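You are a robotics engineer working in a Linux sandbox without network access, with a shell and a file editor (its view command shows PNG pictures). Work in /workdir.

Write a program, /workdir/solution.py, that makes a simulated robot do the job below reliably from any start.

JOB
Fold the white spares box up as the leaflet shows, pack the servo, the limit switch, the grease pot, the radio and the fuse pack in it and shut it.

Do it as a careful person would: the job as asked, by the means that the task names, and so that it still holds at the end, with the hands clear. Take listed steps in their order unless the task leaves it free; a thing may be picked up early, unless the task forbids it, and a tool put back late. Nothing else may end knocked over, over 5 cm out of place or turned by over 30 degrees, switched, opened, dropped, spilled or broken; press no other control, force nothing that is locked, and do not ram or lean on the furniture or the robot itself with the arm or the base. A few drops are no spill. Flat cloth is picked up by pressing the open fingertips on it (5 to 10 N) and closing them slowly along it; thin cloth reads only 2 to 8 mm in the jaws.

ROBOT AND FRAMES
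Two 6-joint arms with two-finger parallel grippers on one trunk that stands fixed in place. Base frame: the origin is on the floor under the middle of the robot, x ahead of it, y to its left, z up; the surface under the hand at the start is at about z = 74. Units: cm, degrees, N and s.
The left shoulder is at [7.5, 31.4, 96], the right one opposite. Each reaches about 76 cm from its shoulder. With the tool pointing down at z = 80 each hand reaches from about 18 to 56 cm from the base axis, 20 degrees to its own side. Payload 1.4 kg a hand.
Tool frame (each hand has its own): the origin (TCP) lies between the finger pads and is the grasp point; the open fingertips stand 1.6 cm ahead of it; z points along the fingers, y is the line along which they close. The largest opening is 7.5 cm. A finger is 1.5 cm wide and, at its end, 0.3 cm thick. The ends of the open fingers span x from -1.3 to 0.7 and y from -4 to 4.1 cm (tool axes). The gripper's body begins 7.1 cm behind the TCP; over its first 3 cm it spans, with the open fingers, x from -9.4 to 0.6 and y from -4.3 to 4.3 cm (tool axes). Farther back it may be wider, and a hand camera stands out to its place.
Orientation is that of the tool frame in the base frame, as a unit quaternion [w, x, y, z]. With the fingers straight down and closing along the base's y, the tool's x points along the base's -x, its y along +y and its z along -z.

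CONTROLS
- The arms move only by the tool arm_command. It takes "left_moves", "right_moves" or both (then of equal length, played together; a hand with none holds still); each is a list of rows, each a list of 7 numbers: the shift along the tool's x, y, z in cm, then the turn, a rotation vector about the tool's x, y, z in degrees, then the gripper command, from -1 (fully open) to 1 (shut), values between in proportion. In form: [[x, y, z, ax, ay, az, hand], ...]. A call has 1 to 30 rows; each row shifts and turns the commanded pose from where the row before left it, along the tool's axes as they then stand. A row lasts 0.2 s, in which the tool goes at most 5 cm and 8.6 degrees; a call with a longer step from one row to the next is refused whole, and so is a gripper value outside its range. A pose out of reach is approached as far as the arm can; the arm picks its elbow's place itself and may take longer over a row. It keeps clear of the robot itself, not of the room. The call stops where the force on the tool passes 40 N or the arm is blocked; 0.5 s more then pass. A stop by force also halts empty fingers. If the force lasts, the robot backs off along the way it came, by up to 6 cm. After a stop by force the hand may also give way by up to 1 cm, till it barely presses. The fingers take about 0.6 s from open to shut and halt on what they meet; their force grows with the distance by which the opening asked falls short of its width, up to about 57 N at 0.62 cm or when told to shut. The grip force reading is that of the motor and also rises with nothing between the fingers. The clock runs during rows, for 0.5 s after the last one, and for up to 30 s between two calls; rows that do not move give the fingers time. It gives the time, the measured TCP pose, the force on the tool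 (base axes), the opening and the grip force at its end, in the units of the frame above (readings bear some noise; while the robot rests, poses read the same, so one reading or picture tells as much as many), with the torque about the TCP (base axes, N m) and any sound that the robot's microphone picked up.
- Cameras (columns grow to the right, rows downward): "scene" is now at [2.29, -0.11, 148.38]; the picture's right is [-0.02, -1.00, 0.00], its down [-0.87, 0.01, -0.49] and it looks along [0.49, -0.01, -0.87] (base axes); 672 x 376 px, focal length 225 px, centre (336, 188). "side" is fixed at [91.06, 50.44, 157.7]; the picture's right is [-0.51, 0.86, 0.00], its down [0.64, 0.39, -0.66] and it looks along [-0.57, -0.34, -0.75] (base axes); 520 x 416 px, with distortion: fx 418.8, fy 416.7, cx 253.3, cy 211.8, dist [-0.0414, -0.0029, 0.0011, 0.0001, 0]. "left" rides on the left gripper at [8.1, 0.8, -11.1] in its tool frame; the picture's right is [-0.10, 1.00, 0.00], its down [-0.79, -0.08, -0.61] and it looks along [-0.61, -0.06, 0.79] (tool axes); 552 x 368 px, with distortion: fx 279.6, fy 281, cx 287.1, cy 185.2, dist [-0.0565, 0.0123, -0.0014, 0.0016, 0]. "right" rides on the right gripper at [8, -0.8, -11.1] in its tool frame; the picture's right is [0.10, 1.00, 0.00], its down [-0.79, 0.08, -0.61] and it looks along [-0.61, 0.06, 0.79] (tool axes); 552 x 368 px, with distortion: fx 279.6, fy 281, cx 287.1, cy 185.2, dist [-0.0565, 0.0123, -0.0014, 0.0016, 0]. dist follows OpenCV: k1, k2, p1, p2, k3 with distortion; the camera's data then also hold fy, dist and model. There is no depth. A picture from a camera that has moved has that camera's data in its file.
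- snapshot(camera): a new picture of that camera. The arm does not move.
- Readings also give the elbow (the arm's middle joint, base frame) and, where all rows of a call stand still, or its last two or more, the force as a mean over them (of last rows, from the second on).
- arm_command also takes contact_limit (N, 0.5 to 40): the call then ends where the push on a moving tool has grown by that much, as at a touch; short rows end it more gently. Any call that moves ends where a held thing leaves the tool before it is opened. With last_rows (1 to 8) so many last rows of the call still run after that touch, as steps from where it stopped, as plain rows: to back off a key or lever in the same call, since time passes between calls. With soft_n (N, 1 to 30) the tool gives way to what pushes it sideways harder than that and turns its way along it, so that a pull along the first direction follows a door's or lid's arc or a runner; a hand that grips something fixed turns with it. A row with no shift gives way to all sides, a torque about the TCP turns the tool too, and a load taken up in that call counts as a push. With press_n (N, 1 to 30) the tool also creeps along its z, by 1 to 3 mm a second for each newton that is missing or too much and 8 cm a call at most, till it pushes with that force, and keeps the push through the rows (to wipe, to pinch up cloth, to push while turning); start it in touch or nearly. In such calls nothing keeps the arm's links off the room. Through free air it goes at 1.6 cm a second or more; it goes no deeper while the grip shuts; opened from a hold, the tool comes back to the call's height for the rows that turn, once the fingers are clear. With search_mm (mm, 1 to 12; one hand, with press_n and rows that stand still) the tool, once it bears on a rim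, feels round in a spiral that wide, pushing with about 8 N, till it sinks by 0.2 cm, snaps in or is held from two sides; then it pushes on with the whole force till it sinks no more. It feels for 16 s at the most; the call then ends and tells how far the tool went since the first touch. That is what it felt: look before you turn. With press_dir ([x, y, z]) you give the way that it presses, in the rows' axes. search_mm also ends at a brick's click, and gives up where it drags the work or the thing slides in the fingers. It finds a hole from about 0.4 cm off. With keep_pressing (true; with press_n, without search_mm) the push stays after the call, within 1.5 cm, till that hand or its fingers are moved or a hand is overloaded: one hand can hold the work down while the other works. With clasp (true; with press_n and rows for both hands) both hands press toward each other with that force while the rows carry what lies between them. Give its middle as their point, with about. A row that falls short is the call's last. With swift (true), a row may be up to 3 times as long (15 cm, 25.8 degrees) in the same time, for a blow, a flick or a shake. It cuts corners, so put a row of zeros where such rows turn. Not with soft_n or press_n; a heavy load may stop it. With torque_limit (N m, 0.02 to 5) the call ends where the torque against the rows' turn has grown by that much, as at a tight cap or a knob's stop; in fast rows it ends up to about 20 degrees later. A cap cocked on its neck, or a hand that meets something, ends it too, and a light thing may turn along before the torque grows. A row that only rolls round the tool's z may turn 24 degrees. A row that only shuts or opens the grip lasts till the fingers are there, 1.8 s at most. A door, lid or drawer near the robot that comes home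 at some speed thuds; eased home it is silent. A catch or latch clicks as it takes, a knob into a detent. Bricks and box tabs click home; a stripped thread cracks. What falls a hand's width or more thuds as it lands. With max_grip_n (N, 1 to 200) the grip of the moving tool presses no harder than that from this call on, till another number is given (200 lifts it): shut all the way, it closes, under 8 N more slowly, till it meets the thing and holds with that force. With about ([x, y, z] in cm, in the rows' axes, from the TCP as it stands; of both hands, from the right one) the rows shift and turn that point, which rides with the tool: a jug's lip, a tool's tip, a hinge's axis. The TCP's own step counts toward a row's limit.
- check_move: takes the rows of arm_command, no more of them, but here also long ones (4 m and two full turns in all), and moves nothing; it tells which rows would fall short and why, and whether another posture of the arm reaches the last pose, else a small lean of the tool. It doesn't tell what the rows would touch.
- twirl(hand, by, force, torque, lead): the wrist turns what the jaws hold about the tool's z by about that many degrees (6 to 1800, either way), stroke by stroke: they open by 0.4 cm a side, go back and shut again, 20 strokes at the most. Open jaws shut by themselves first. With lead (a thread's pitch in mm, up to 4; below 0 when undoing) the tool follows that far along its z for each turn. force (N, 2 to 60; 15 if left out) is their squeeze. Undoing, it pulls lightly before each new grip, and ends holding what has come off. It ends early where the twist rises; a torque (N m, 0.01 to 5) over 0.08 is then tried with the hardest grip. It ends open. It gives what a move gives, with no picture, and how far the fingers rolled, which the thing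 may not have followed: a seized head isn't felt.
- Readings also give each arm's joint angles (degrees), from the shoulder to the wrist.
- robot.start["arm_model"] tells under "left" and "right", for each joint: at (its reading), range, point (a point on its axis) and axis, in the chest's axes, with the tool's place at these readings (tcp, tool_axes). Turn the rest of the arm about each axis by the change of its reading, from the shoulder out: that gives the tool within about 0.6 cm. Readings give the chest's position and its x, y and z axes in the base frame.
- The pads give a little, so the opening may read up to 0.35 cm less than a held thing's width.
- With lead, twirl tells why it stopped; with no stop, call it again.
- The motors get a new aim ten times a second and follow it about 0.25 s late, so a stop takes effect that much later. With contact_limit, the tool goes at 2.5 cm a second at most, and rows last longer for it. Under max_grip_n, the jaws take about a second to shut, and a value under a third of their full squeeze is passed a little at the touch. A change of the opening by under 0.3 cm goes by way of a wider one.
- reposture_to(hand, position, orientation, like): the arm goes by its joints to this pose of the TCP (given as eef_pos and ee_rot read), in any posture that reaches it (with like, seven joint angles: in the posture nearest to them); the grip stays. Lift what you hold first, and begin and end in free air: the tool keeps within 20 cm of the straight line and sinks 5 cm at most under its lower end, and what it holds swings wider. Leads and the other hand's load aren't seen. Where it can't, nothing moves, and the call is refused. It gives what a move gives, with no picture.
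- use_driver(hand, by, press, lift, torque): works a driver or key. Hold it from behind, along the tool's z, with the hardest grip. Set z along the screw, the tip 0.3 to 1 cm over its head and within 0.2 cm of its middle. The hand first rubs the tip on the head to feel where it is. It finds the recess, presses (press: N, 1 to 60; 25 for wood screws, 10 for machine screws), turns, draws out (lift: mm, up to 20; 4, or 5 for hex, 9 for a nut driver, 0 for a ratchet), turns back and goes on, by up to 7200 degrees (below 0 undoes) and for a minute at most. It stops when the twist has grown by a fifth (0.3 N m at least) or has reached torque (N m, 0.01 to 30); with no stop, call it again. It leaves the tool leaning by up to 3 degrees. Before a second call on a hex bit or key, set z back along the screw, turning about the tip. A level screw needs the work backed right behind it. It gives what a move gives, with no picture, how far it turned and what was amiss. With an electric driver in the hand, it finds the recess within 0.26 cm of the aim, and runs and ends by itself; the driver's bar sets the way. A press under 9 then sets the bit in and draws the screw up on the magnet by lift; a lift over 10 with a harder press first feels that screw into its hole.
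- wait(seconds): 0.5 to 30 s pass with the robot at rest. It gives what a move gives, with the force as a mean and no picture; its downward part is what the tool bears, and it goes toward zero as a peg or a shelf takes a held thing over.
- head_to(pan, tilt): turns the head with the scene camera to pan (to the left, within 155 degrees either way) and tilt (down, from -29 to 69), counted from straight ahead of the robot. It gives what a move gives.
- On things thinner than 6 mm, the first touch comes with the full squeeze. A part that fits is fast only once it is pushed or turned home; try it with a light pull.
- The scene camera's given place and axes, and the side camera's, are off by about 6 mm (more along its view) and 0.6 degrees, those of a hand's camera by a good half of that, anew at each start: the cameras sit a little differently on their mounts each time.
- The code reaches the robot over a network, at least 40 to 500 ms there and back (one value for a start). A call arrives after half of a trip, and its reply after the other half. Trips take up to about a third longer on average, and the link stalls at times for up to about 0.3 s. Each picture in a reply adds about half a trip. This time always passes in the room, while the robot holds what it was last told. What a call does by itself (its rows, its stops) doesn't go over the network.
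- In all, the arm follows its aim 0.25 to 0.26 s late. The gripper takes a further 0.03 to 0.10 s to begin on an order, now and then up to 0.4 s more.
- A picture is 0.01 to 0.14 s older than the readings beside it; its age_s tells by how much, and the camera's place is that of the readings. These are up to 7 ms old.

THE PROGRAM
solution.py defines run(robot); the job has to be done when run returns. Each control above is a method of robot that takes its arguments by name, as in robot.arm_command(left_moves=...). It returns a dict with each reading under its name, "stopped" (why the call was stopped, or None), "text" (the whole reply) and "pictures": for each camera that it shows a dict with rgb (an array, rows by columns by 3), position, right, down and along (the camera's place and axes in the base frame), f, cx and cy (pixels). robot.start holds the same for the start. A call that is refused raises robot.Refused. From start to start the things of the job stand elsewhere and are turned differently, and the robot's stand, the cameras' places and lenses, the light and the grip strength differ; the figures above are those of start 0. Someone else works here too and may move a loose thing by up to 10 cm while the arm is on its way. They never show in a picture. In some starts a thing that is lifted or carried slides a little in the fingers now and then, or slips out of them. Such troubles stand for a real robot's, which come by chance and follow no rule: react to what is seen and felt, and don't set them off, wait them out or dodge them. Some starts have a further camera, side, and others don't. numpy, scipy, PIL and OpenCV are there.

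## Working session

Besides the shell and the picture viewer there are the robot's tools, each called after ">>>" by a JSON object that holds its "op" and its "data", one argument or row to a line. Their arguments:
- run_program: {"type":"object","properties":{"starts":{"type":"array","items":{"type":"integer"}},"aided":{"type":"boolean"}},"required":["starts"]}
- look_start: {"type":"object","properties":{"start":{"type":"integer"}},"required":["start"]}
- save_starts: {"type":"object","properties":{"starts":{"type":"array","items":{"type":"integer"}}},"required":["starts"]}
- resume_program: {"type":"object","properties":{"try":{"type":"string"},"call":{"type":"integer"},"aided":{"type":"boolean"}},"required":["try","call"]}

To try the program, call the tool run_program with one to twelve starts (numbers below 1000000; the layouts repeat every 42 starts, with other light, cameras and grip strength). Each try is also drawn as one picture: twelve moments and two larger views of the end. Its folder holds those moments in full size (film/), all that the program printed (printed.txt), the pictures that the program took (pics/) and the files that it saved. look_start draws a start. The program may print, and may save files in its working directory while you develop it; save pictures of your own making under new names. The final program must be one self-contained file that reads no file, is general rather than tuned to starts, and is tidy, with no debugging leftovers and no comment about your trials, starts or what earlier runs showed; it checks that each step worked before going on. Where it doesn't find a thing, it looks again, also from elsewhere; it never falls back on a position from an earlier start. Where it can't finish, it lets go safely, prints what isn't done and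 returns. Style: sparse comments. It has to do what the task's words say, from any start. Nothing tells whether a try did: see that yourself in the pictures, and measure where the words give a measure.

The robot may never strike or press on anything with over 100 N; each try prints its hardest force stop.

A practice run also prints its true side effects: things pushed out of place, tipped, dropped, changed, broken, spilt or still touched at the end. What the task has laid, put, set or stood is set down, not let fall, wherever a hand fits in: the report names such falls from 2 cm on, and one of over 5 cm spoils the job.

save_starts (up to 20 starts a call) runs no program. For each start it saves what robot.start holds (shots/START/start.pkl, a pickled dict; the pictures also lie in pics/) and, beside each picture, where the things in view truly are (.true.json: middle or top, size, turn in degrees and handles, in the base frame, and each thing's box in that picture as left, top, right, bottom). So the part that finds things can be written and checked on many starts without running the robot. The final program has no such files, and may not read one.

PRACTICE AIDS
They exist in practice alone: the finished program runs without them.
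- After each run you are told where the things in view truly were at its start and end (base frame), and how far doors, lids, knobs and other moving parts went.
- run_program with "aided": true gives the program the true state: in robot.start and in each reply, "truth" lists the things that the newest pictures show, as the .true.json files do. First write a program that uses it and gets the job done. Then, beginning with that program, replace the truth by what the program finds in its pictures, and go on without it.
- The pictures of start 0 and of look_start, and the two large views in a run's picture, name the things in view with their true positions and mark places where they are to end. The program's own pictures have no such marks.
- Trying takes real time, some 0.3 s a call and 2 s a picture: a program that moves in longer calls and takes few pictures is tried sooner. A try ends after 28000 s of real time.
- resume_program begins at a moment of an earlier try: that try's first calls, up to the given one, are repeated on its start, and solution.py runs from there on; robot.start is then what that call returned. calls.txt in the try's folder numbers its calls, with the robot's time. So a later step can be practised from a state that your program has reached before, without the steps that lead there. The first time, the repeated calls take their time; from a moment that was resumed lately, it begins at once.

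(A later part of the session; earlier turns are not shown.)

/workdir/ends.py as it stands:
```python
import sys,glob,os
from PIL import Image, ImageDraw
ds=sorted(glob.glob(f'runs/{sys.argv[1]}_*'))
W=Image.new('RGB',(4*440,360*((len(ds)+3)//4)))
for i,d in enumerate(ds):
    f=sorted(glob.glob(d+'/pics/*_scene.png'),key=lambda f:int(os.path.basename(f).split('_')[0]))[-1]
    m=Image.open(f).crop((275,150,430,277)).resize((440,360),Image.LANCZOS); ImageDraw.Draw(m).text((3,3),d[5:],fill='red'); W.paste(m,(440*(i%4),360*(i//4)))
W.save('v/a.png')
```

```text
truly, at the start (base frame, cm): white spares box middle [53.1, 5.9, 74.1], turned 12.0 degrees; servo middle [38.7, -22.8, 75.0], turned 33.0 degrees; white spares box inside top [53.0, 6.0, 74.3], turned 12.0 degrees; limit switch middle [51.3, -23.1, 74.9], turned -156.0 degrees; grease pot middle [40.0, -14.6, 75.2], turned -11.0 degrees; radio middle [35.6, 46.0, 75.0], turned -161.0 degrees; fuse pack middle [56.0, 45.9, 75.1], turned -175.0 degrees; white spares box left back ear middle [39.9, 14.9, 74.1], turned to 0.0 degrees (shut 90.0, open 0.0); white spares box left lid wing middle [38.5, 26.4, 74.1], turned to 0.0 degrees (shut 90.0, open 0.0); white spares box left front ear middle [44.6, -7.9, 74.1], turned to -0.0 degrees (shut 90.0, open 0.0); white spares box left side middle [42.2, 3.6, 74.1], turned to 0.0 degrees (shut 90.0, open 0.0); white spares box lid middle [48.5, 28.1, 74.1], turned to 0.0 degrees (shut 90.0, open 0.0); white spares box back wall middle [50.7, 17.2, 74.1], turned to -0.0 degrees (shut 90.0, open 0.0); white spares box lid flap middle [46.3, 38.5, 74.1], turned to 0.0 degrees (shut 90.0, open 0.0); white spares box front wall middle [55.4, -5.5, 74.1], turned to -0.0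 degrees (shut 90.0, open 0.0); white spares box wall top middle [56.0, -8.3, 74.1], turned to -0.0 degrees (shut 90.0, open 0.0)
truly, at the end (base frame, cm): white spares box middle [39.5, -4.0, 74.1], turned -8.0 degrees; servo middle [34.2, -7.7, 75.3], turned 80.0 degrees; white spares box inside top [39.5, -3.8, 74.3], turned -8.0 degrees; limit switch middle [43.4, -9.1, 75.2], turned -8.0 degrees; grease pot middle [39.7, -4.6, 75.5], turned -125.0 degrees; radio middle [45.1, -1.0, 75.3], turned 83.0 degrees; fuse pack middle [35.2, 1.1, 75.4], turned 84.0 degrees; battery cell middle [43.5, -48.0, 75.7], turned -90.0 degrees; gear motor middle [43.0, -54.5, 75.9], turned -90.0 degrees; battery cell middle [43.5, -42.5, 75.7], turned -90.0 degrees; line sensor middle [44.0, -36.5, 75.8], turned -90.0 degrees; parts board middle [48.5, -46.5, 75.0], turned -90.0 degrees; rover wheel middle [54.0, -55.5, 77.6], turned -172.0 degrees; long spacer middle [55.0, -49.0, 76.3], turned -90.0 degrees; long spacer middle [55.0, -44.8, 76.3], turned -90.0 degrees; long spacer middle [55.0, -40.6, 76.3], turned -90.0 degrees
truly, parts that move: white spares box left back ear turns from 90 (shut) to 0 (open) degrees: 0 at the start, -0.3 to 156.4 on the way, 89.6 at the end; white spares box left lid wing turns from 90 (shut) to 0 (open) degrees: 0 at the start, 0 to 155 on the way, 89.9 at the end; white spares box left front ear turns from 90 (shut) to 0 (open) degrees: -0 at the start, -0.1 to 140.8 on the way, 89.6 at the end; white spares box left side turns from 90 (shut) to 0 (open) degrees: 0 at the start, 0 to 133.7 on the way, 89.1 at the end; white spares box lid turns from 90 (shut) to 0 (open) degrees: 0 at the start, -1.5 to 93.2 on the way, 93.2 at the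 end; white spares box back wall turns from 90 (shut) to 0 (open) degrees: -0 at the start, -2.8 to 90.5 on the way, 87.5 at the end; white spares box lid flap turns from 90 (shut) to 0 (open) degrees: 0 at the start, 0 to 121.2 on the way, 86.5 at the end; white spares box front wall turns from 90 (shut) to 0 (open) degrees: -0 at the start, -0.2 to 92.1 on the way, 89.4 at the end
The box is folded, packed and shut.

start 1156: the program ran to its end; ended at 2055 s after 963 calls; force stops 0; side effects: none; picture: runs/089_start1156/film.png
truly, at the start (base frame, cm): white spares box middle [37.8, 5.2, 74.1], turned -4.0 degrees; servo middle [25.3, -24.7, 75.0], turned 125.0 degrees; white spares box inside top [37.8, 5.4, 74.3], turned -4.0 degrees; limit switch middle [44.4, -19.1, 74.9], turned 58.0 degrees; grease pot middle [63.1, -19.2, 75.2], turned -148.0 degrees; radio middle [26.9, 42.5, 75.0], turned 96.0 degrees; fuse pack middle [42.0, 46.5, 75.1], turned 125.0 degrees; white spares box left front ear middle [26.0, -5.8, 74.1], turned to -0.0 degrees (shut 90.0, open 0.0); white spares box front wall middle [37.0, -6.4, 74.1], turned to -0.0 degrees (shut 90.0, open 0.0); white spares box left side middle [26.7, 6.0, 74.1], turned to 0.0 degrees (shut 90.0, open 0.0); white spares box wall top middle [36.8, -9.2, 74.1], turned to -0.0 degrees (shut 90.0, open 0.0); white spares box inner wall middle [36.7, -11.9, 74.1], turned to 0.0 degrees (shut 90.0, open 0.0); white spares box left back ear middle [27.6, 17.5, 74.1], turned to 0.0 degrees (shut 90.0, open 0.0); white spares box left lid wing middle [29.3, 28.9, 74.1], turned to 0.0 degrees (shut 90.0, open 0.0); white spares box back wall middle [38.6, 16.8, 74.1], turned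 to -0.0 degrees (shut 90.0, open 0.0); white spares box right front ear middle [48.1, -7.3, 74.1], turned to -0.0 degrees (shut 90.0, open 0.0)
truly, at the end (base frame, cm): white spares box middle [36.2, -1.7, 74.1], turned -6.0 degrees; servo middle [31.3, -5.2, 75.3], turned -96.0 degrees; white spares box inside top [36.2, -1.5, 74.3], turned -6.0 degrees; limit switch middle [40.3, -7.2, 75.2], turned 173.0 degrees; grease pot middle [36.4, -2.5, 75.5], turned -126.0 degrees; radio middle [41.3, 0.1, 75.3], turned -94.0 degrees; fuse pack middle [31.8, 3.3, 75.4], turned -95.0 degrees; battery cell middle [33.5, -48.0, 75.7], turned -90.0 degrees; gear motor middle [33.0, -54.5, 75.9], turned -90.0 degrees; battery cell middle [33.5, -42.5, 75.7], turned -90.0 degrees; line sensor middle [34.0, -36.5, 75.8], turned -90.0 degrees; parts board middle [38.5, -46.5, 75.0], turned -90.0 degrees; rover wheel middle [44.0, -55.5, 77.6], turned -172.0 degrees; long spacer middle [45.0, -49.0, 76.3], turned -90.0 degrees; long spacer middle [45.0, -44.8, 76.3], turned -90.0 degrees; long spacer middle [45.0, -40.6, 76.3], turned -90.0 degrees
truly, parts that move: white spares box left front ear turns from 90 (shut) to 0 (open) degrees: -0 at the start, -0 to 141.2 on the way, 89.6 at the end; white spares box front wall turns from 90 (shut) to 0 (open) degrees: -0 at the start, -0.3 to 95.7 on the way, 89.4 at the end; white spares box left side turns from 90 (shut) to 0 (open) degrees: 0 at the start, 0 to 129.6 on the way, 89.3 at the end; white spares box wall top turns from 90 (shut) to 0 (open) degrees: -0 at the start, -1.2 to 91.2 on the way, 88.9 at the end; white spares box inner wall turns from 90 (shut) to 0 (open) degrees: 0 at the start, 0 to 127.7 on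 the way, 90.2 at the end; white spares box left back ear turns from 90 (shut) to 0 (open) degrees: 0 at the start, 0 to 157.3 on the way, 89.8 at the end; white spares box left lid wing turns from 90 (shut) to 0 (open) degrees: 0 at the start, 0 to 154.4 on the way, 91.4 at the end; white spares box back wall turns from 90 (shut) to 0 (open) degrees: -0 at the start, -5.6 to 90.5 on the way, 87.5 at the end
The box is folded, packed and shut.

start 1158: the program ran to its end; ended at 1651 s after 884 calls; force stops 0; side effects: none; picture: runs/089_start1158/film.png
truly, at the start (base frame, cm): white spares box middle [46.1, 6.4, 74.1], turned -25.0 degrees; servo middle [32.6, -18.0, 75.0], turned -75.0 degrees; white spares box inside top [46.2, 6.5, 74.3], turned -25.0 degrees; limit switch middle [58.7, -23.8, 74.9], turned 101.0 degrees; grease pot middle [43.0, -22.0, 75.2], turned 132.0 degrees; radio middle [34.8, 42.5, 75.0], turned -151.0 degrees; fuse pack middle [51.2, 54.5, 75.1], turned -63.0 degrees; battery cell middle [38.5, -42.5, 75.7], turned -90.0 degrees; battery cell middle [38.5, -48.0, 75.7], turned -90.0 degrees; line sensor middle [39.0, -36.5, 75.8], turned -90.0 degrees; gear motor middle [38.0, -54.5, 75.9], turned -90.0 degrees; white spares box left back ear middle [41.0, 21.6, 74.1], turned to 0.0 degrees (shut 90.0, open 0.0); parts board middle [43.5, -46.5, 75.0], turned -90.0 degrees; white spares box left side middle [36.1, 11.1, 74.1], turned to 0.0 degrees (shut 90.0, open 0.0); long spacer middle [50.0, -44.8, 76.3], turned -90.0 degrees; long spacer middle [50.0, -40.6, 76.3], turned -90.0 degrees
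truly, at the end (base frame, cm): white spares box middle [38.4, -3.8, 74.1], turned 1.0 degrees; servo middle [33.8, -8.1, 75.3], turned 0.0 degrees; white spares box inside top [38.4, -3.6, 74.3], turned 1.0 degrees; limit switch middle [42.9, -8.6, 75.2], turned 180.0 degrees; grease pot middle [38.6, -3.9, 75.5], turned 176.0 degrees; radio middle [33.2, -0.4, 75.3], turned 92.0 degrees; fuse pack middle [43.0, 0.4, 75.4], turned -90.0 degrees; battery cell middle [38.5, -48.0, 75.7], turned -90.0 degrees; battery cell middle [38.5, -42.5, 75.7], turned -90.0 degrees; gear motor middle [38.0, -54.5, 75.9], turned -90.0 degrees; line sensor middle [39.0, -36.5, 75.8], turned -90.0 degrees; parts board middle [43.5, -46.5, 75.0], turned -90.0 degrees; rover wheel middle [49.0, -55.5, 77.6], turned -172.0 degrees; long spacer middle [50.0, -49.0, 76.3], turned -90.0 degrees; long spacer middle [50.0, -44.8, 76.3], turned -90.0 degrees; long spacer middle [50.0, -36.4, 76.3], turned -90.0 degrees
truly, parts that move: white spares box left back ear turns from 90 (shut) to 0 (open) degrees: 0 at the start, 0 to 156.8 on the way, 90 at the end; white spares box left side turns from 90 (shut) to 0 (open) degrees: 0 at the start, 0 to 132.1 on the way, 89.4 at the end; white spares box back wall turns from 90 (shut) to 0 (open) degrees: -0 at the start, -0.5 to 90.5 on the way, 88.4 at the end; white spares box right back ear turns from 90 (shut) to 0 (open) degrees: 0 at the start, 0 to 151.3 on the way, 89.5 at the end; white spares box right side turns from 90 (shut) to 0 (open) degrees: 0 at the start, 0 to 127.1 on the way, 89.4 at the end; white spares box lid turns from 90 (shut) to 0 (open) degrees: 0 at the start, -1.5 to 92.9 on the way, 92.9 at the end; white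 spares box front wall turns from 90 (shut) to 0 (open) degrees: -0 at the start, -0.4 to 92.2 on the way, 89.4 at the end; white spares box left lid wing turns from 90 (shut) to 0 (open) degrees: 0 at the start, 0 to 153.9 on the way, 90.4 at the end
The box is folded, packed and shut.

start 1159: the program ran to its end; ended at 1753 s after 944 calls; force stops 1, the hardest at 40 N; side effects: none; picture: runs/089_start1159/film.png
truly, at the start (base frame, cm): white spares box middle [36.0, 10.3, 74.1], turned -14.0 degrees; servo middle [28.4, -16.4, 75.0], turned -35.0 degrees; white spares box inside top [36.0, 10.5, 74.3], turned -14.0 degrees; limit switch middle [39.2, -17.7, 74.9], turned 60.0 degrees; grease pot middle [54.8, -19.6, 75.2], turned -80.0 degrees; radio middle [27.1, 40.2, 75.0], turned -45.0 degrees; fuse pack middle [52.3, 53.0, 75.1], turned -167.0 degrees; white spares box inner wall middle [31.8, -6.3, 74.1], turned to 0.0 degrees (shut 90.0, open 0.0); white spares box wall top middle [32.5, -3.7, 74.1], turned to -0.0 degrees (shut 90.0, open 0.0); white spares box front wall middle [33.2, -1.0, 74.1], turned to -0.0 degrees (shut 90.0, open 0.0); white spares box left front ear middle [22.4, 1.6, 74.1], turned to -0.0 degrees (shut 90.0, open 0.0); white spares box left back ear middle [28.0, 24.2, 74.1], turned to 0.0 degrees (shut 90.0, open 0.0); white spares box back wall middle [38.8, 21.6, 74.1], turned to -0.0 degrees (shut 90.0, open 0.0); white spares box left lid wing middle [31.7, 35.1, 74.1], turned to 0.0 degrees (shut 90.0, open 0.0); white spares box right front ear middle [43.9, -3.8, 74.1], turned to -0.0 degrees (shut 90.0, open 0.0); white spares box lid middle [41.4, 32.4, 74.1], turned to 0.0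 degrees (shut 90.0, open 0.0)
truly, at the end (base frame, cm): white spares box middle [37.6, 0.0, 74.1], turned -8.0 degrees; servo middle [32.6, -3.6, 75.3], turned 82.0 degrees; white spares box inside top [37.6, 0.2, 74.3], turned -8.0 degrees; limit switch middle [41.3, -5.5, 75.2], turned 171.0 degrees; grease pot middle [38.3, 0.1, 75.5], turned 46.0 degrees; radio middle [35.0, 5.6, 75.3], turned 172.0 degrees; fuse pack middle [43.0, 3.9, 75.4], turned 82.0 degrees; battery cell middle [33.5, -48.0, 75.7], turned -90.0 degrees; battery cell middle [33.5, -42.5, 75.7], turned -90.0 degrees; gear motor middle [33.0, -54.5, 75.9], turned -90.0 degrees; line sensor middle [34.0, -36.5, 75.8], turned -90.0 degrees; parts board middle [38.5, -46.5, 75.0], turned -90.0 degrees; rover wheel middle [44.0, -55.5, 77.6], turned -172.0 degrees; long spacer middle [45.0, -49.0, 76.3], turned -90.0 degrees; long spacer middle [45.0, -44.8, 76.3], turned -90.0 degrees; long spacer middle [45.0, -40.6, 76.3], turned -90.0 degrees
truly, parts that move: white spares box inner wall turns from 90 (shut) to 0 (open) degrees: 0 at the start, 0 to 124.3 on the way, 91.1 at the end; white spares box wall top turns from 90 (shut) to 0 (open) degrees: -0 at the start, -8.9 to 90.8 on the way, 88 at the end; white spares box front wall turns from 90 (shut) to 0 (open) degrees: -0 at the start, -1.6 to 92 on the way, 89.4 at the end; white spares box left front ear turns from 90 (shut) to 0 (open) degrees: -0 at the start, -0.9 to 140.5 on the way, 89.6 at the end; white spares box left back ear turns from 90 (shut) to 0 (open) degrees: 0 at the start, -0.8 to 157.4 on the way, 89.5 at the end; white spares box back wall turns from 90 (shut) to 0 (open) degrees: -0 at the start, -6.2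 to 90.5 on the way, 87.7 at the end; white spares box left lid wing turns from 90 (shut) to 0 (open) degrees: 0 at the start, 0 to 162.1 on the way, 96.3 at the end; white spares box right front ear turns from 90 (shut) to 0 (open) degrees: -0 at the start, -0.1 to 141.3 on the way, 89.6 at the end
The box is folded, packed and shut.

start 1169: the program ran to its end; ended at 1948 s after 947 calls; force stops 0; side effects: none; picture: runs/089_start1169/film.png
truly, at the start (base frame, cm): white spares box middle [45.3, 12.4, 74.1], turned -17.0 degrees; servo middle [34.3, -10.8, 75.0], turned 172.0 degrees; white spares box inside top [45.3, 12.6, 74.3], turned -17.0 degrees; limit switch middle [38.2, -17.8, 74.9], turned 168.0 degrees; grease pot middle [55.9, -12.8, 75.2], turned 138.0 degrees; radio middle [35.9, 57.4, 75.0], turned 2.0 degrees; fuse pack middle [64.0, 52.0, 75.1], turned -67.0 degrees; white spares box left front ear middle [31.3, 4.3, 74.1], turned to -0.0 degrees (shut 90.0, open 0.0); white spares box left back ear middle [38.0, 26.7, 74.1], turned to 0.0 degrees (shut 90.0, open 0.0); white spares box left side middle [34.6, 15.6, 74.1], turned to 0.0 degrees (shut 90.0, open 0.0); white spares box inner wall middle [40.4, -4.0, 74.1], turned to 0.0 degrees (shut 90.0, open 0.0); white spares box wall top middle [41.2, -1.4, 74.1], turned to -0.0 degrees (shut 90.0, open 0.0); white spares box front wall middle [42.0, 1.3, 74.1], turned to -0.0 degrees (shut 90.0, open 0.0); white spares box left lid wing middle [42.2, 37.4, 74.1], turned to 0.0 degrees (shut 90.0, open 0.0); white spares box back wall middle [48.6, 23.6, 74.1], turned to -0.0 degrees (shut 90.0, open 0.0); white spares box lid middle [51.8, 34.2, 74.1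], turned to 0.0 degrees (shut 90.0, open 0.0)
truly, at the end (base frame, cm): white spares box middle [33.6, 0.2, 74.1], turned -7.0 degrees; servo middle [28.8, -3.0, 75.3], turned -98.0 degrees; white spares box inside top [33.6, 0.4, 74.3], turned -7.0 degrees; limit switch middle [37.5, -4.9, 75.2], turned 174.0 degrees; grease pot middle [34.2, -0.2, 75.5], turned 57.0 degrees; radio middle [31.9, 5.2, 75.3], turned -7.0 degrees; fuse pack middle [39.0, 4.0, 75.4], turned 83.0 degrees; gear motor middle [38.0, -49.5, 75.9], turned -90.0 degrees; battery cell middle [38.5, -43.0, 75.7], turned -90.0 degrees; battery cell middle [38.5, -37.5, 75.7], turned -90.0 degrees; parts board middle [43.5, -41.5, 75.0], turned -90.0 degrees; line sensor middle [39.0, -31.5, 75.8], turned -90.0 degrees; rover wheel middle [49.0, -50.5, 77.6], turned -172.0 degrees; long spacer middle [50.0, -44.0, 76.3], turned -90.0 degrees; long spacer middle [50.0, -39.8, 76.3], turned -90.0 degrees; long spacer middle [50.0, -35.6, 76.3], turned -90.0 degrees
truly, parts that move: white spares box left front ear turns from 90 (shut) to 0 (open) degrees: -0 at the start, -0 to 141.1 on the way, 89.6 at the end; white spares box left back ear turns from 90 (shut) to 0 (open) degrees: 0 at the start, 0 to 157.6 on the way, 89.4 at the end; white spares box left side turns from 90 (shut) to 0 (open) degrees: 0 at the start, 0 to 128.9 on the way, 89.4 at the end; white spares box inner wall turns from 90 (shut) to 0 (open) degrees: 0 at the start, 0 to 135.2 on the way, 90 at the end; white spares box wall top turns from 90 (shut) to 0 (open) degrees: -0 at the start, -2.5 to 91.5 on the way, 89.2 at the end; white spares box front wall turns from 90 (shut) to 0 (open) degrees: -0 at the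 start, -0.4 to 92.5 on the way, 89.4 at the end; white spares box left lid wing turns from 90 (shut) to 0 (open) degrees: 0 at the start, 0 to 159.1 on the way, 93.8 at the end; white spares box back wall turns from 90 (shut) to 0 (open) degrees: -0 at the start, -9.4 to 90.5 on the way, 87.5 at the end
The box is folded, packed and shut.

start 1175: the program ran to its end; ended at 1991 s after 1011 calls; force stops 0; side effects: none; picture: runs/089_start1175/film.png
truly, at the start (base frame, cm): white spares box middle [36.2, 3.7, 74.1], turned 10.0 degrees; servo middle [62.3, -8.1, 75.0], turned -85.0 degrees; white spares box inside top [36.1, 3.9, 74.3], turned 10.0 degrees; limit switch middle [29.5, -20.5, 74.9], turned -21.0 degrees; grease pot middle [54.7, -17.2, 75.2], turned 35.0 degrees; radio middle [43.7, 55.4, 75.0], turned 155.0 degrees; fuse pack middle [30.9, 48.0, 75.1], turned -161.0 degrees; battery cell middle [33.5, -43.0, 75.7], turned -90.0 degrees; battery cell middle [33.5, -37.5, 75.7], turned -90.0 degrees; gear motor middle [33.0, -49.5, 75.9], turned -90.0 degrees; line sensor middle [34.0, -31.5, 75.8], turned -90.0 degrees; parts board middle [38.5, -41.5, 75.0], turned -90.0 degrees; white spares box lid middle [32.2, 26.1, 74.1], turned to 0.0 degrees (shut 90.0, open 0.0); white spares box back wall middle [34.1, 15.2, 74.1], turned to -0.0 degrees (shut 90.0, open 0.0); long spacer middle [45.0, -39.8, 76.3], turned -90.0 degrees; long spacer middle [45.0, -44.0, 76.3], turned -90.0 degrees
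truly, at the end (base frame, cm): white spares box middle [38.6, -8.9, 74.1], turned -2.0 degrees; servo middle [43.5, -13.4, 75.3], turned -87.0 degrees; white spares box inside top [38.6, -8.7, 74.3], turned -2.0 degrees; limit switch middle [34.4, -13.1, 75.2], turned -92.0 degrees; grease pot middle [38.9, -9.6, 75.5], turned 62.0 degrees; radio middle [33.7, -4.9, 75.3], turned 90.0 degrees; fuse pack middle [42.5, -3.6, 75.4], turned -2.0 degrees; gear motor middle [33.0, -49.5, 75.9], turned -90.0 degrees; battery cell middle [33.5, -43.0, 75.7], turned -90.0 degrees; battery cell middle [33.5, -37.5, 75.7], turned -90.0 degrees; rover wheel middle [44.0, -50.5, 77.6], turned -172.0 degrees; parts board middle [38.5, -41.5, 75.0], turned -90.0 degrees; line sensor middle [34.0, -31.5, 75.8], turned -90.0 degrees; long spacer middle [45.0, -44.0, 76.3], turned -90.0 degrees; long spacer middle [45.0, -39.8, 76.3], turned -90.0 degrees; long spacer middle [45.0, -35.6, 76.3], turned -90.0 degrees
truly, parts that move: white spares box lid turns from 90 (shut) to 0 (open) degrees: 0 at the start, -1.4 to 92.6 on the way, 92.6 at the end; white spares box back wall turns from 90 (shut) to 0 (open) degrees: -0 at the start, -8.7 to 90.5 on the way, 87.7 at the end; white spares box lid flap turns from 90 (shut) to 0 (open) degrees: 0 at the start, 0 to 121.4 on the way, 87.1 at the end; white spares box right lid wing turns from 90 (shut) to 0 (open) degrees: 0 at the start, 0 to 161.6 on the way, 95.1 at the end; white spares box right back ear turns from 90 (shut) to 0 (open) degrees: 0 at the start, 0 to 157.5 on the way, 89.7 at the end; white spares box left lid wing turns from 90 (shut) to 0 (open) degrees: 0 at the start, 0 to 156.9 on the way, 88.7 at the end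; white spares box left back ear turns from 90 (shut) to 0 (open) degrees: 0 at the start, 0 to 157.6 on the way, 89.8 at the end; white spares box right side turns from 90 (shut) to 0 (open) degrees: 0 at the start, 0 to 130.2 on the way, 89.2 at the end
The box is folded, packed and shut.

start 1136: the program ran to its end; ended at 2333 s after 1084 calls; force stops 1, the hardest at 40 N; side effects: none; picture: runs/089_start1136/film.png
truly, at the start (base frame, cm): white spares box middle [50.6, 4.2, 74.1], turned 2.0 degrees; servo middle [43.4, -27.0, 75.0], turned 23.0 degrees; white spares box inside top [50.6, 4.4, 74.3], turned 2.0 degrees; limit switch middle [59.2, -19.6, 74.9], turned 27.0 degrees; grease pot middle [63.2, -27.0, 75.2], turned -1.0 degrees; radio middle [36.3, 37.3, 75.0], turned -31.0 degrees; fuse pack middle [54.6, 51.7, 75.1], turned 60.0 degrees; white spares box left back ear middle [39.2, 15.5, 74.1], turned to 0.0 degrees (shut 90.0, open 0.0); white spares box left lid wing middle [39.9, 27.0, 74.1], turned to 0.0 degrees (shut 90.0, open 0.0); white spares box left side middle [39.5, 3.9, 74.1], turned to 0.0 degrees (shut 90.0, open 0.0); white spares box back wall middle [50.3, 15.8, 74.1], turned to -0.0 degrees (shut 90.0, open 0.0); battery cell middle [43.5, -47.5, 75.7], turned -90.0 degrees; line sensor middle [44.0, -41.5, 75.8], turned -90.0 degrees; battery cell middle [43.5, -53.0, 75.7], turned -90.0 degrees; white spares box lid middle [50.0, 26.9, 74.1], turned to 0.0 degrees (shut 90.0, open 0.0); gear motor middle [43.0, -59.5, 75.9], turned -90.0 degrees
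truly, at the end (base frame, cm): white spares box middle [42.8, -1.7, 74.1], turned -1.0 degrees; servo middle [38.2, -5.4, 75.3], turned 86.0 degrees; white spares box inside top [42.9, -1.5, 74.3], turned -1.0 degrees; limit switch middle [46.8, -6.4, 75.2], turned 87.0 degrees; grease pot middle [45.5, -1.4, 75.5], turned -18.0 degrees; radio middle [41.3, 3.6, 75.3], turned -2.0 degrees; fuse pack middle [39.1, -0.7, 75.4], turned 179.0 degrees; battery cell middle [43.5, -47.5, 75.7], turned -90.0 degrees; battery cell middle [43.5, -53.0, 75.7], turned -90.0 degrees; line sensor middle [44.0, -41.5, 75.8], turned -90.0 degrees; gear motor middle [43.0, -59.5, 75.9], turned -90.0 degrees; parts board middle [48.5, -51.5, 75.0], turned -90.0 degrees; long spacer middle [55.0, -45.6, 76.3], turned -90.0 degrees; long spacer middle [55.0, -49.8, 76.3], turned -90.0 degrees; long spacer middle [55.0, -41.4, 76.3], turned -90.0 degrees; long spacer middle [55.0, -54.0, 76.3], turned -90.0 degrees
truly, parts that move: white spares box left back ear turns from 90 (shut) to 0 (open) degrees: 0 at the start, 0 to 158 on the way, 89.5 at the end; white spares box left lid wing turns from 90 (shut) to 0 (open) degrees: 0 at the start, 0 to 157.8 on the way, 92.4 at the end; white spares box left side turns from 90 (shut) to 0 (open) degrees: 0 at the start, 0 to 130.4 on the way, 89.6 at the end; white spares box back wall turns from 90 (shut) to 0 (open) degrees: -0 at the start, -3 to 90.5 on the way, 88 at the end; white spares box lid turns from 90 (shut) to 0 (open) degrees: 0 at the start, -2 to 94 on the way, 94 at the end; white spares box lid flap turns from 90 (shut) to 0 (open) degrees: 0 at the start, 0 to 126.3 on the way, 85.8 at the end; white spares box right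 lid wing turns from 90 (shut) to 0 (open) degrees: 0 at the start, 0 to 161.9 on the way, 96.5 at the end; white spares box right back ear turns from 90 (shut) to 0 (open) degrees: 0 at the start, 0 to 152 on the way, 89.5 at the end
The box is folded, packed and shut.

start 1139: the program ran to its end; ended at 2105 s after 1134 calls; force stops 0; side effects: none; picture: runs/089_start1139/film.png
truly, at the start (base frame, cm): white spares box middle [39.0, -6.8, 74.1], turned -17.0 degrees; servo middle [29.0, -30.0, 75.0], turned -58.0 degrees; white spares box inside top [39.1, -6.6, 74.3], turned -17.0 degrees; limit switch middle [49.2, -29.0, 74.9], turned -99.0 degrees; grease pot middle [57.0, -28.5, 75.2], turned -71.0 degrees; radio middle [31.9, 42.8, 75.0], turned 162.0 degrees; fuse pack middle [41.2, 33.6, 75.1], turned 92.0 degrees; battery cell middle [33.5, -53.0, 75.7], turned -90.0 degrees; gear motor middle [33.0, -59.5, 75.9], turned -90.0 degrees; battery cell middle [33.5, -47.5, 75.7], turned -90.0 degrees; parts board middle [38.5, -51.5, 75.0], turned -90.0 degrees; rover wheel middle [44.0, -60.5, 77.6], turned -172.0 degrees; long spacer middle [45.0, -54.0, 76.3], turned -90.0 degrees; line sensor middle [34.0, -41.5, 75.8], turned -90.0 degrees; long spacer middle [45.0, -49.8, 76.3], turned -90.0 degrees; long spacer middle [45.0, -45.6, 76.3], turned -90.0 degrees
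truly, at the end (base frame, cm): white spares box middle [33.3, 8.5, 74.1], turned 6.0 degrees; servo middle [29.3, 2.6, 75.3], turned 95.0 degrees; white spares box inside top [33.3, 8.6, 74.3], turned 6.0 degrees; limit switch middle [38.2, 3.0, 75.2], turned 6.0 degrees; grease pot middle [34.1, 6.0, 75.5], turned 13.0 degrees; radio middle [31.4, 10.7, 75.3], turned 28.0 degrees; fuse pack middle [38.8, 8.0, 75.4], turned 90.0 degrees; battery cell middle [33.5, -47.5, 75.7], turned -90.0 degrees; battery cell middle [33.5, -53.0, 75.7], turned -90.0 degrees; line sensor middle [34.0, -41.5, 75.8], turned -90.0 degrees; gear motor middle [33.0, -59.5, 75.9], turned -90.0 degrees; white spares box lid flap middle [32.0, 20.9, 93.2], turned to 72.5 degrees (shut 90.0, open 0.0); parts board middle [38.5, -51.5, 75.0], turned -90.0 degrees; white spares box lid middle [31.8, 22.6, 83.9], turned to 75.5 degrees (shut 90.0, open 0.0); long spacer middle [45.0, -49.8, 76.3], turned -90.0 degrees; long spacer middle [45.0, -45.6, 76.3], turned -90.0 degrees
truly, parts that move: white spares box lid turns from 90 (shut) to 0 (open) degrees: 0 at the start, -0.3 to 127.6 on the way, 75.5 at the end; white spares box right lid wing turns from 90 (shut) to 0 (open) degrees: 0 at the start, 0 to 158.5 on the way, 93.9 at the end; white spares box back wall turns from 90 (shut) to 0 (open) degrees: -0 at the start, -8.4 to 6.5 on the way, 0 at the end; white spares box left lid wing turns from 90 (shut) to 0 (open) degrees: 0 at the start, 0 to 159.7 on the way, 94.3 at the end; white spares box lid flap turns from 90 (shut) to 0 (open) degrees: 0 at the start, 0 to 125.1 on the way, 72.5 at the end; white spares box right back ear turns from 90 (shut) to 0 (open) degrees: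 0 at the start, 0 to 153 on the way, 102.1 at the end; white spares box left back ear turns from 90 (shut) to 0 (open) degrees: 0 at the start, 0 to 157.4 on the way, 102.4 at the end; white spares box front wall turns from 90 (shut) to 0 (open) degrees: -0 at the start, -0.8 to 92.1 on the way, 89.4 at the end
Setback: the box was not made out.
Setback: the box was not made out.
Setback: the box was not made out.
Setback: the box was not made out.
Not done: shut the lid

start 1142: the program ran to its end; ended at 1581 s after 848 calls; force stops 0; side effects: none; picture: runs/089_start1142/film.png
truly, at the start (base frame, cm): white spares box middle [38.2, -1.4, 74.1], turned 8.0 degrees; servo middle [39.1, -28.1, 75.0], turned -159.0 degrees; white spares box inside top [38.2, -1.2, 74.3], turned 8.0 degrees; limit switch middle [49.4, -25.6, 74.9], turned -12.0 degrees; grease pot middle [29.1, -28.0, 75.2], turned -99.0 degrees; radio middle [38.4, 48.1, 75.0], turned 158.0 degrees; fuse pack middle [50.3, 45.2, 75.1], turned -130.0 degrees; white spares box left side middle [27.2, -3.0, 74.1], turned to 0.0 degrees (shut 90.0, open 0.0); white spares box left front ear middle [28.9, -14.6, 74.1], turned to -0.0 degrees (shut 90.0, open 0.0); white spares box left lid wing middle [25.0, 20.0, 74.1], turned to 0.0 degrees (shut 90.0, open 0.0); white spares box lid middle [35.0, 21.1, 74.1], turned to 0.0 degrees (shut 90.0, open 0.0); white spares box left back ear middle [25.6, 8.5, 74.1], turned to 0.0 degrees (shut 90.0, open 0.0); white spares box back wall middle [36.6, 10.1, 74.1], turned to -0.0 degrees (shut 90.0, open 0.0); white spares box front wall middle [39.9, -12.9, 74.1], turned to -0.0 degrees (shut 90.0, open 0.0); white spares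 box wall top middle [40.3, -15.7, 74.1], turned to -0.0 degrees (shut 90.0, open 0.0); white spares box inner wall middle [40.6, -18.4, 74.1], turned to 0.0 degrees (shut 90.0, open 0.0)
truly, at the end (base frame, cm): white spares box middle [35.7, -8.1, 74.1], turned -3.0 degrees; servo middle [31.5, -12.5, 75.3], turned 177.0 degrees; white spares box inside top [35.7, -8.0, 74.3], turned -3.0 degrees; limit switch middle [39.9, -12.5, 75.2], turned -3.0 degrees; grease pot middle [36.4, -8.1, 75.5], turned -178.0 degrees; radio middle [30.8, -4.2, 75.3], turned 88.0 degrees; fuse pack middle [40.9, -4.0, 75.4], turned 88.0 degrees; battery cell middle [33.5, -47.5, 75.7], turned -90.0 degrees; battery cell middle [33.5, -53.0, 75.7], turned -90.0 degrees; line sensor middle [34.0, -41.5, 75.8], turned -90.0 degrees; gear motor middle [33.0, -59.5, 75.9], turned -90.0 degrees; parts board middle [38.5, -51.5, 75.0], turned -90.0 degrees; long spacer middle [45.0, -45.6, 76.3], turned -90.0 degrees; long spacer middle [45.0, -49.8, 76.3], turned -90.0 degrees; long spacer middle [45.0, -41.4, 76.3], turned -90.0 degrees; long spacer middle [45.0, -54.0, 76.3], turned -90.0 degrees
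truly, parts that move: white spares box left side turns from 90 (shut) to 0 (open) degrees: 0 at the start, 0 to 131 on the way, 89.2 at the end; white spares box left front ear turns from 90 (shut) to 0 (open) degrees: -0 at the start, -0.1 to 139.6 on the way, 89.6 at the end; white spares box left lid wing turns from 90 (shut) to 0 (open) degrees: 0 at the start, 0 to 159.9 on the way, 94.9 at the end; white spares box lid turns from 90 (shut) to 0 (open) degrees: 0 at the start, -1.5 to 92.8 on the way, 92.8 at the end; white spares box left back ear turns from 90 (shut) to 0 (open) degrees: 0 at the start, 0 to 157.2 on the way, 89.6 at the end; white spares box back wall turns from 90 (shut) to 0 (open) degrees: -0 at the start, -3.5 to 90.5 on the way, 87.5 at the end; white spares box front wall turns from 90 (shut) to 0 (open) degrees: -0 at the start, -0.4 to 93.8 on the way, 89.4 at the end; white spares box wall top turns from 90 (shut) to 0 (open) degrees: -0 at the start, -0.6 to 90.7 on the way, 87.6 at the end
The box is folded, packed and shut.
```

```bash
cd /workdir && cp solution.py old/solution_089.py && cp -r src old/src_089 && python3 ends.py 089; ls runs/089_start1139 runs/089_start1139/pics | tail -30; tail -30 runs/089_start1139/calls.txt | cut -c1-220; cat runs/089_start1139/printed.txt
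```

```text
936_scene.json
936_scene.png
945_right.json
945_right.png
946_scene.json
946_scene.png
949_scene.json
949_scene.png
959_right.json
959_right.png
960_scene.json
960_scene.png
964_left.json
964_left.png
971_left.json
971_left.png
972_scene.json
972_scene.png
981_left.json
981_left.png
982_scene.json
982_scene.png
983_left.json
983_left.png
985_left.json
985_left.png
991_left.json
991_left.png
992_scene.json
992_scene.png
1105 2035.7 s arm_command
1106 2040.7 s arm_command
1107 2051.3 s wait
1108 2051.3 s snapshot
1109 2051.8 s snapshot
1110 2059.9 s arm_command
1111 2061.2 s arm_command
1112 2062.0 s arm_command
1113 2063.4 s arm_command
1114 2064.2 s arm_command
1115 2064.9 s arm_command
1116 2065.7 s arm_command
1117 2069.7 s arm_command
1118 2071.1 s arm_command
1119 2071.8 s arm_command
1120 2073.6 s arm_command
1121 2075.0 s arm_command
1122 2077.1 s arm_command
1123 2078.7 s arm_command
1124 2080.0 s arm_command
1125 2083.2 s arm_command
1126 2084.4 s arm_command
1127 2085.9 s arm_command
1128 2091.0 s arm_command
1129 2101.5 s wait
1130 2101.6 s snapshot
1131 2102.1 s snapshot
1132 2104.0 s snapshot
1133 2104.6 s snapshot
1134 2105.3 s snapshot
Setback: the box was not made out.
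Setback: the box was not made out.
Setback: the box was not made out.
Setback: the box was not made out.
Not done: shut the lid
```

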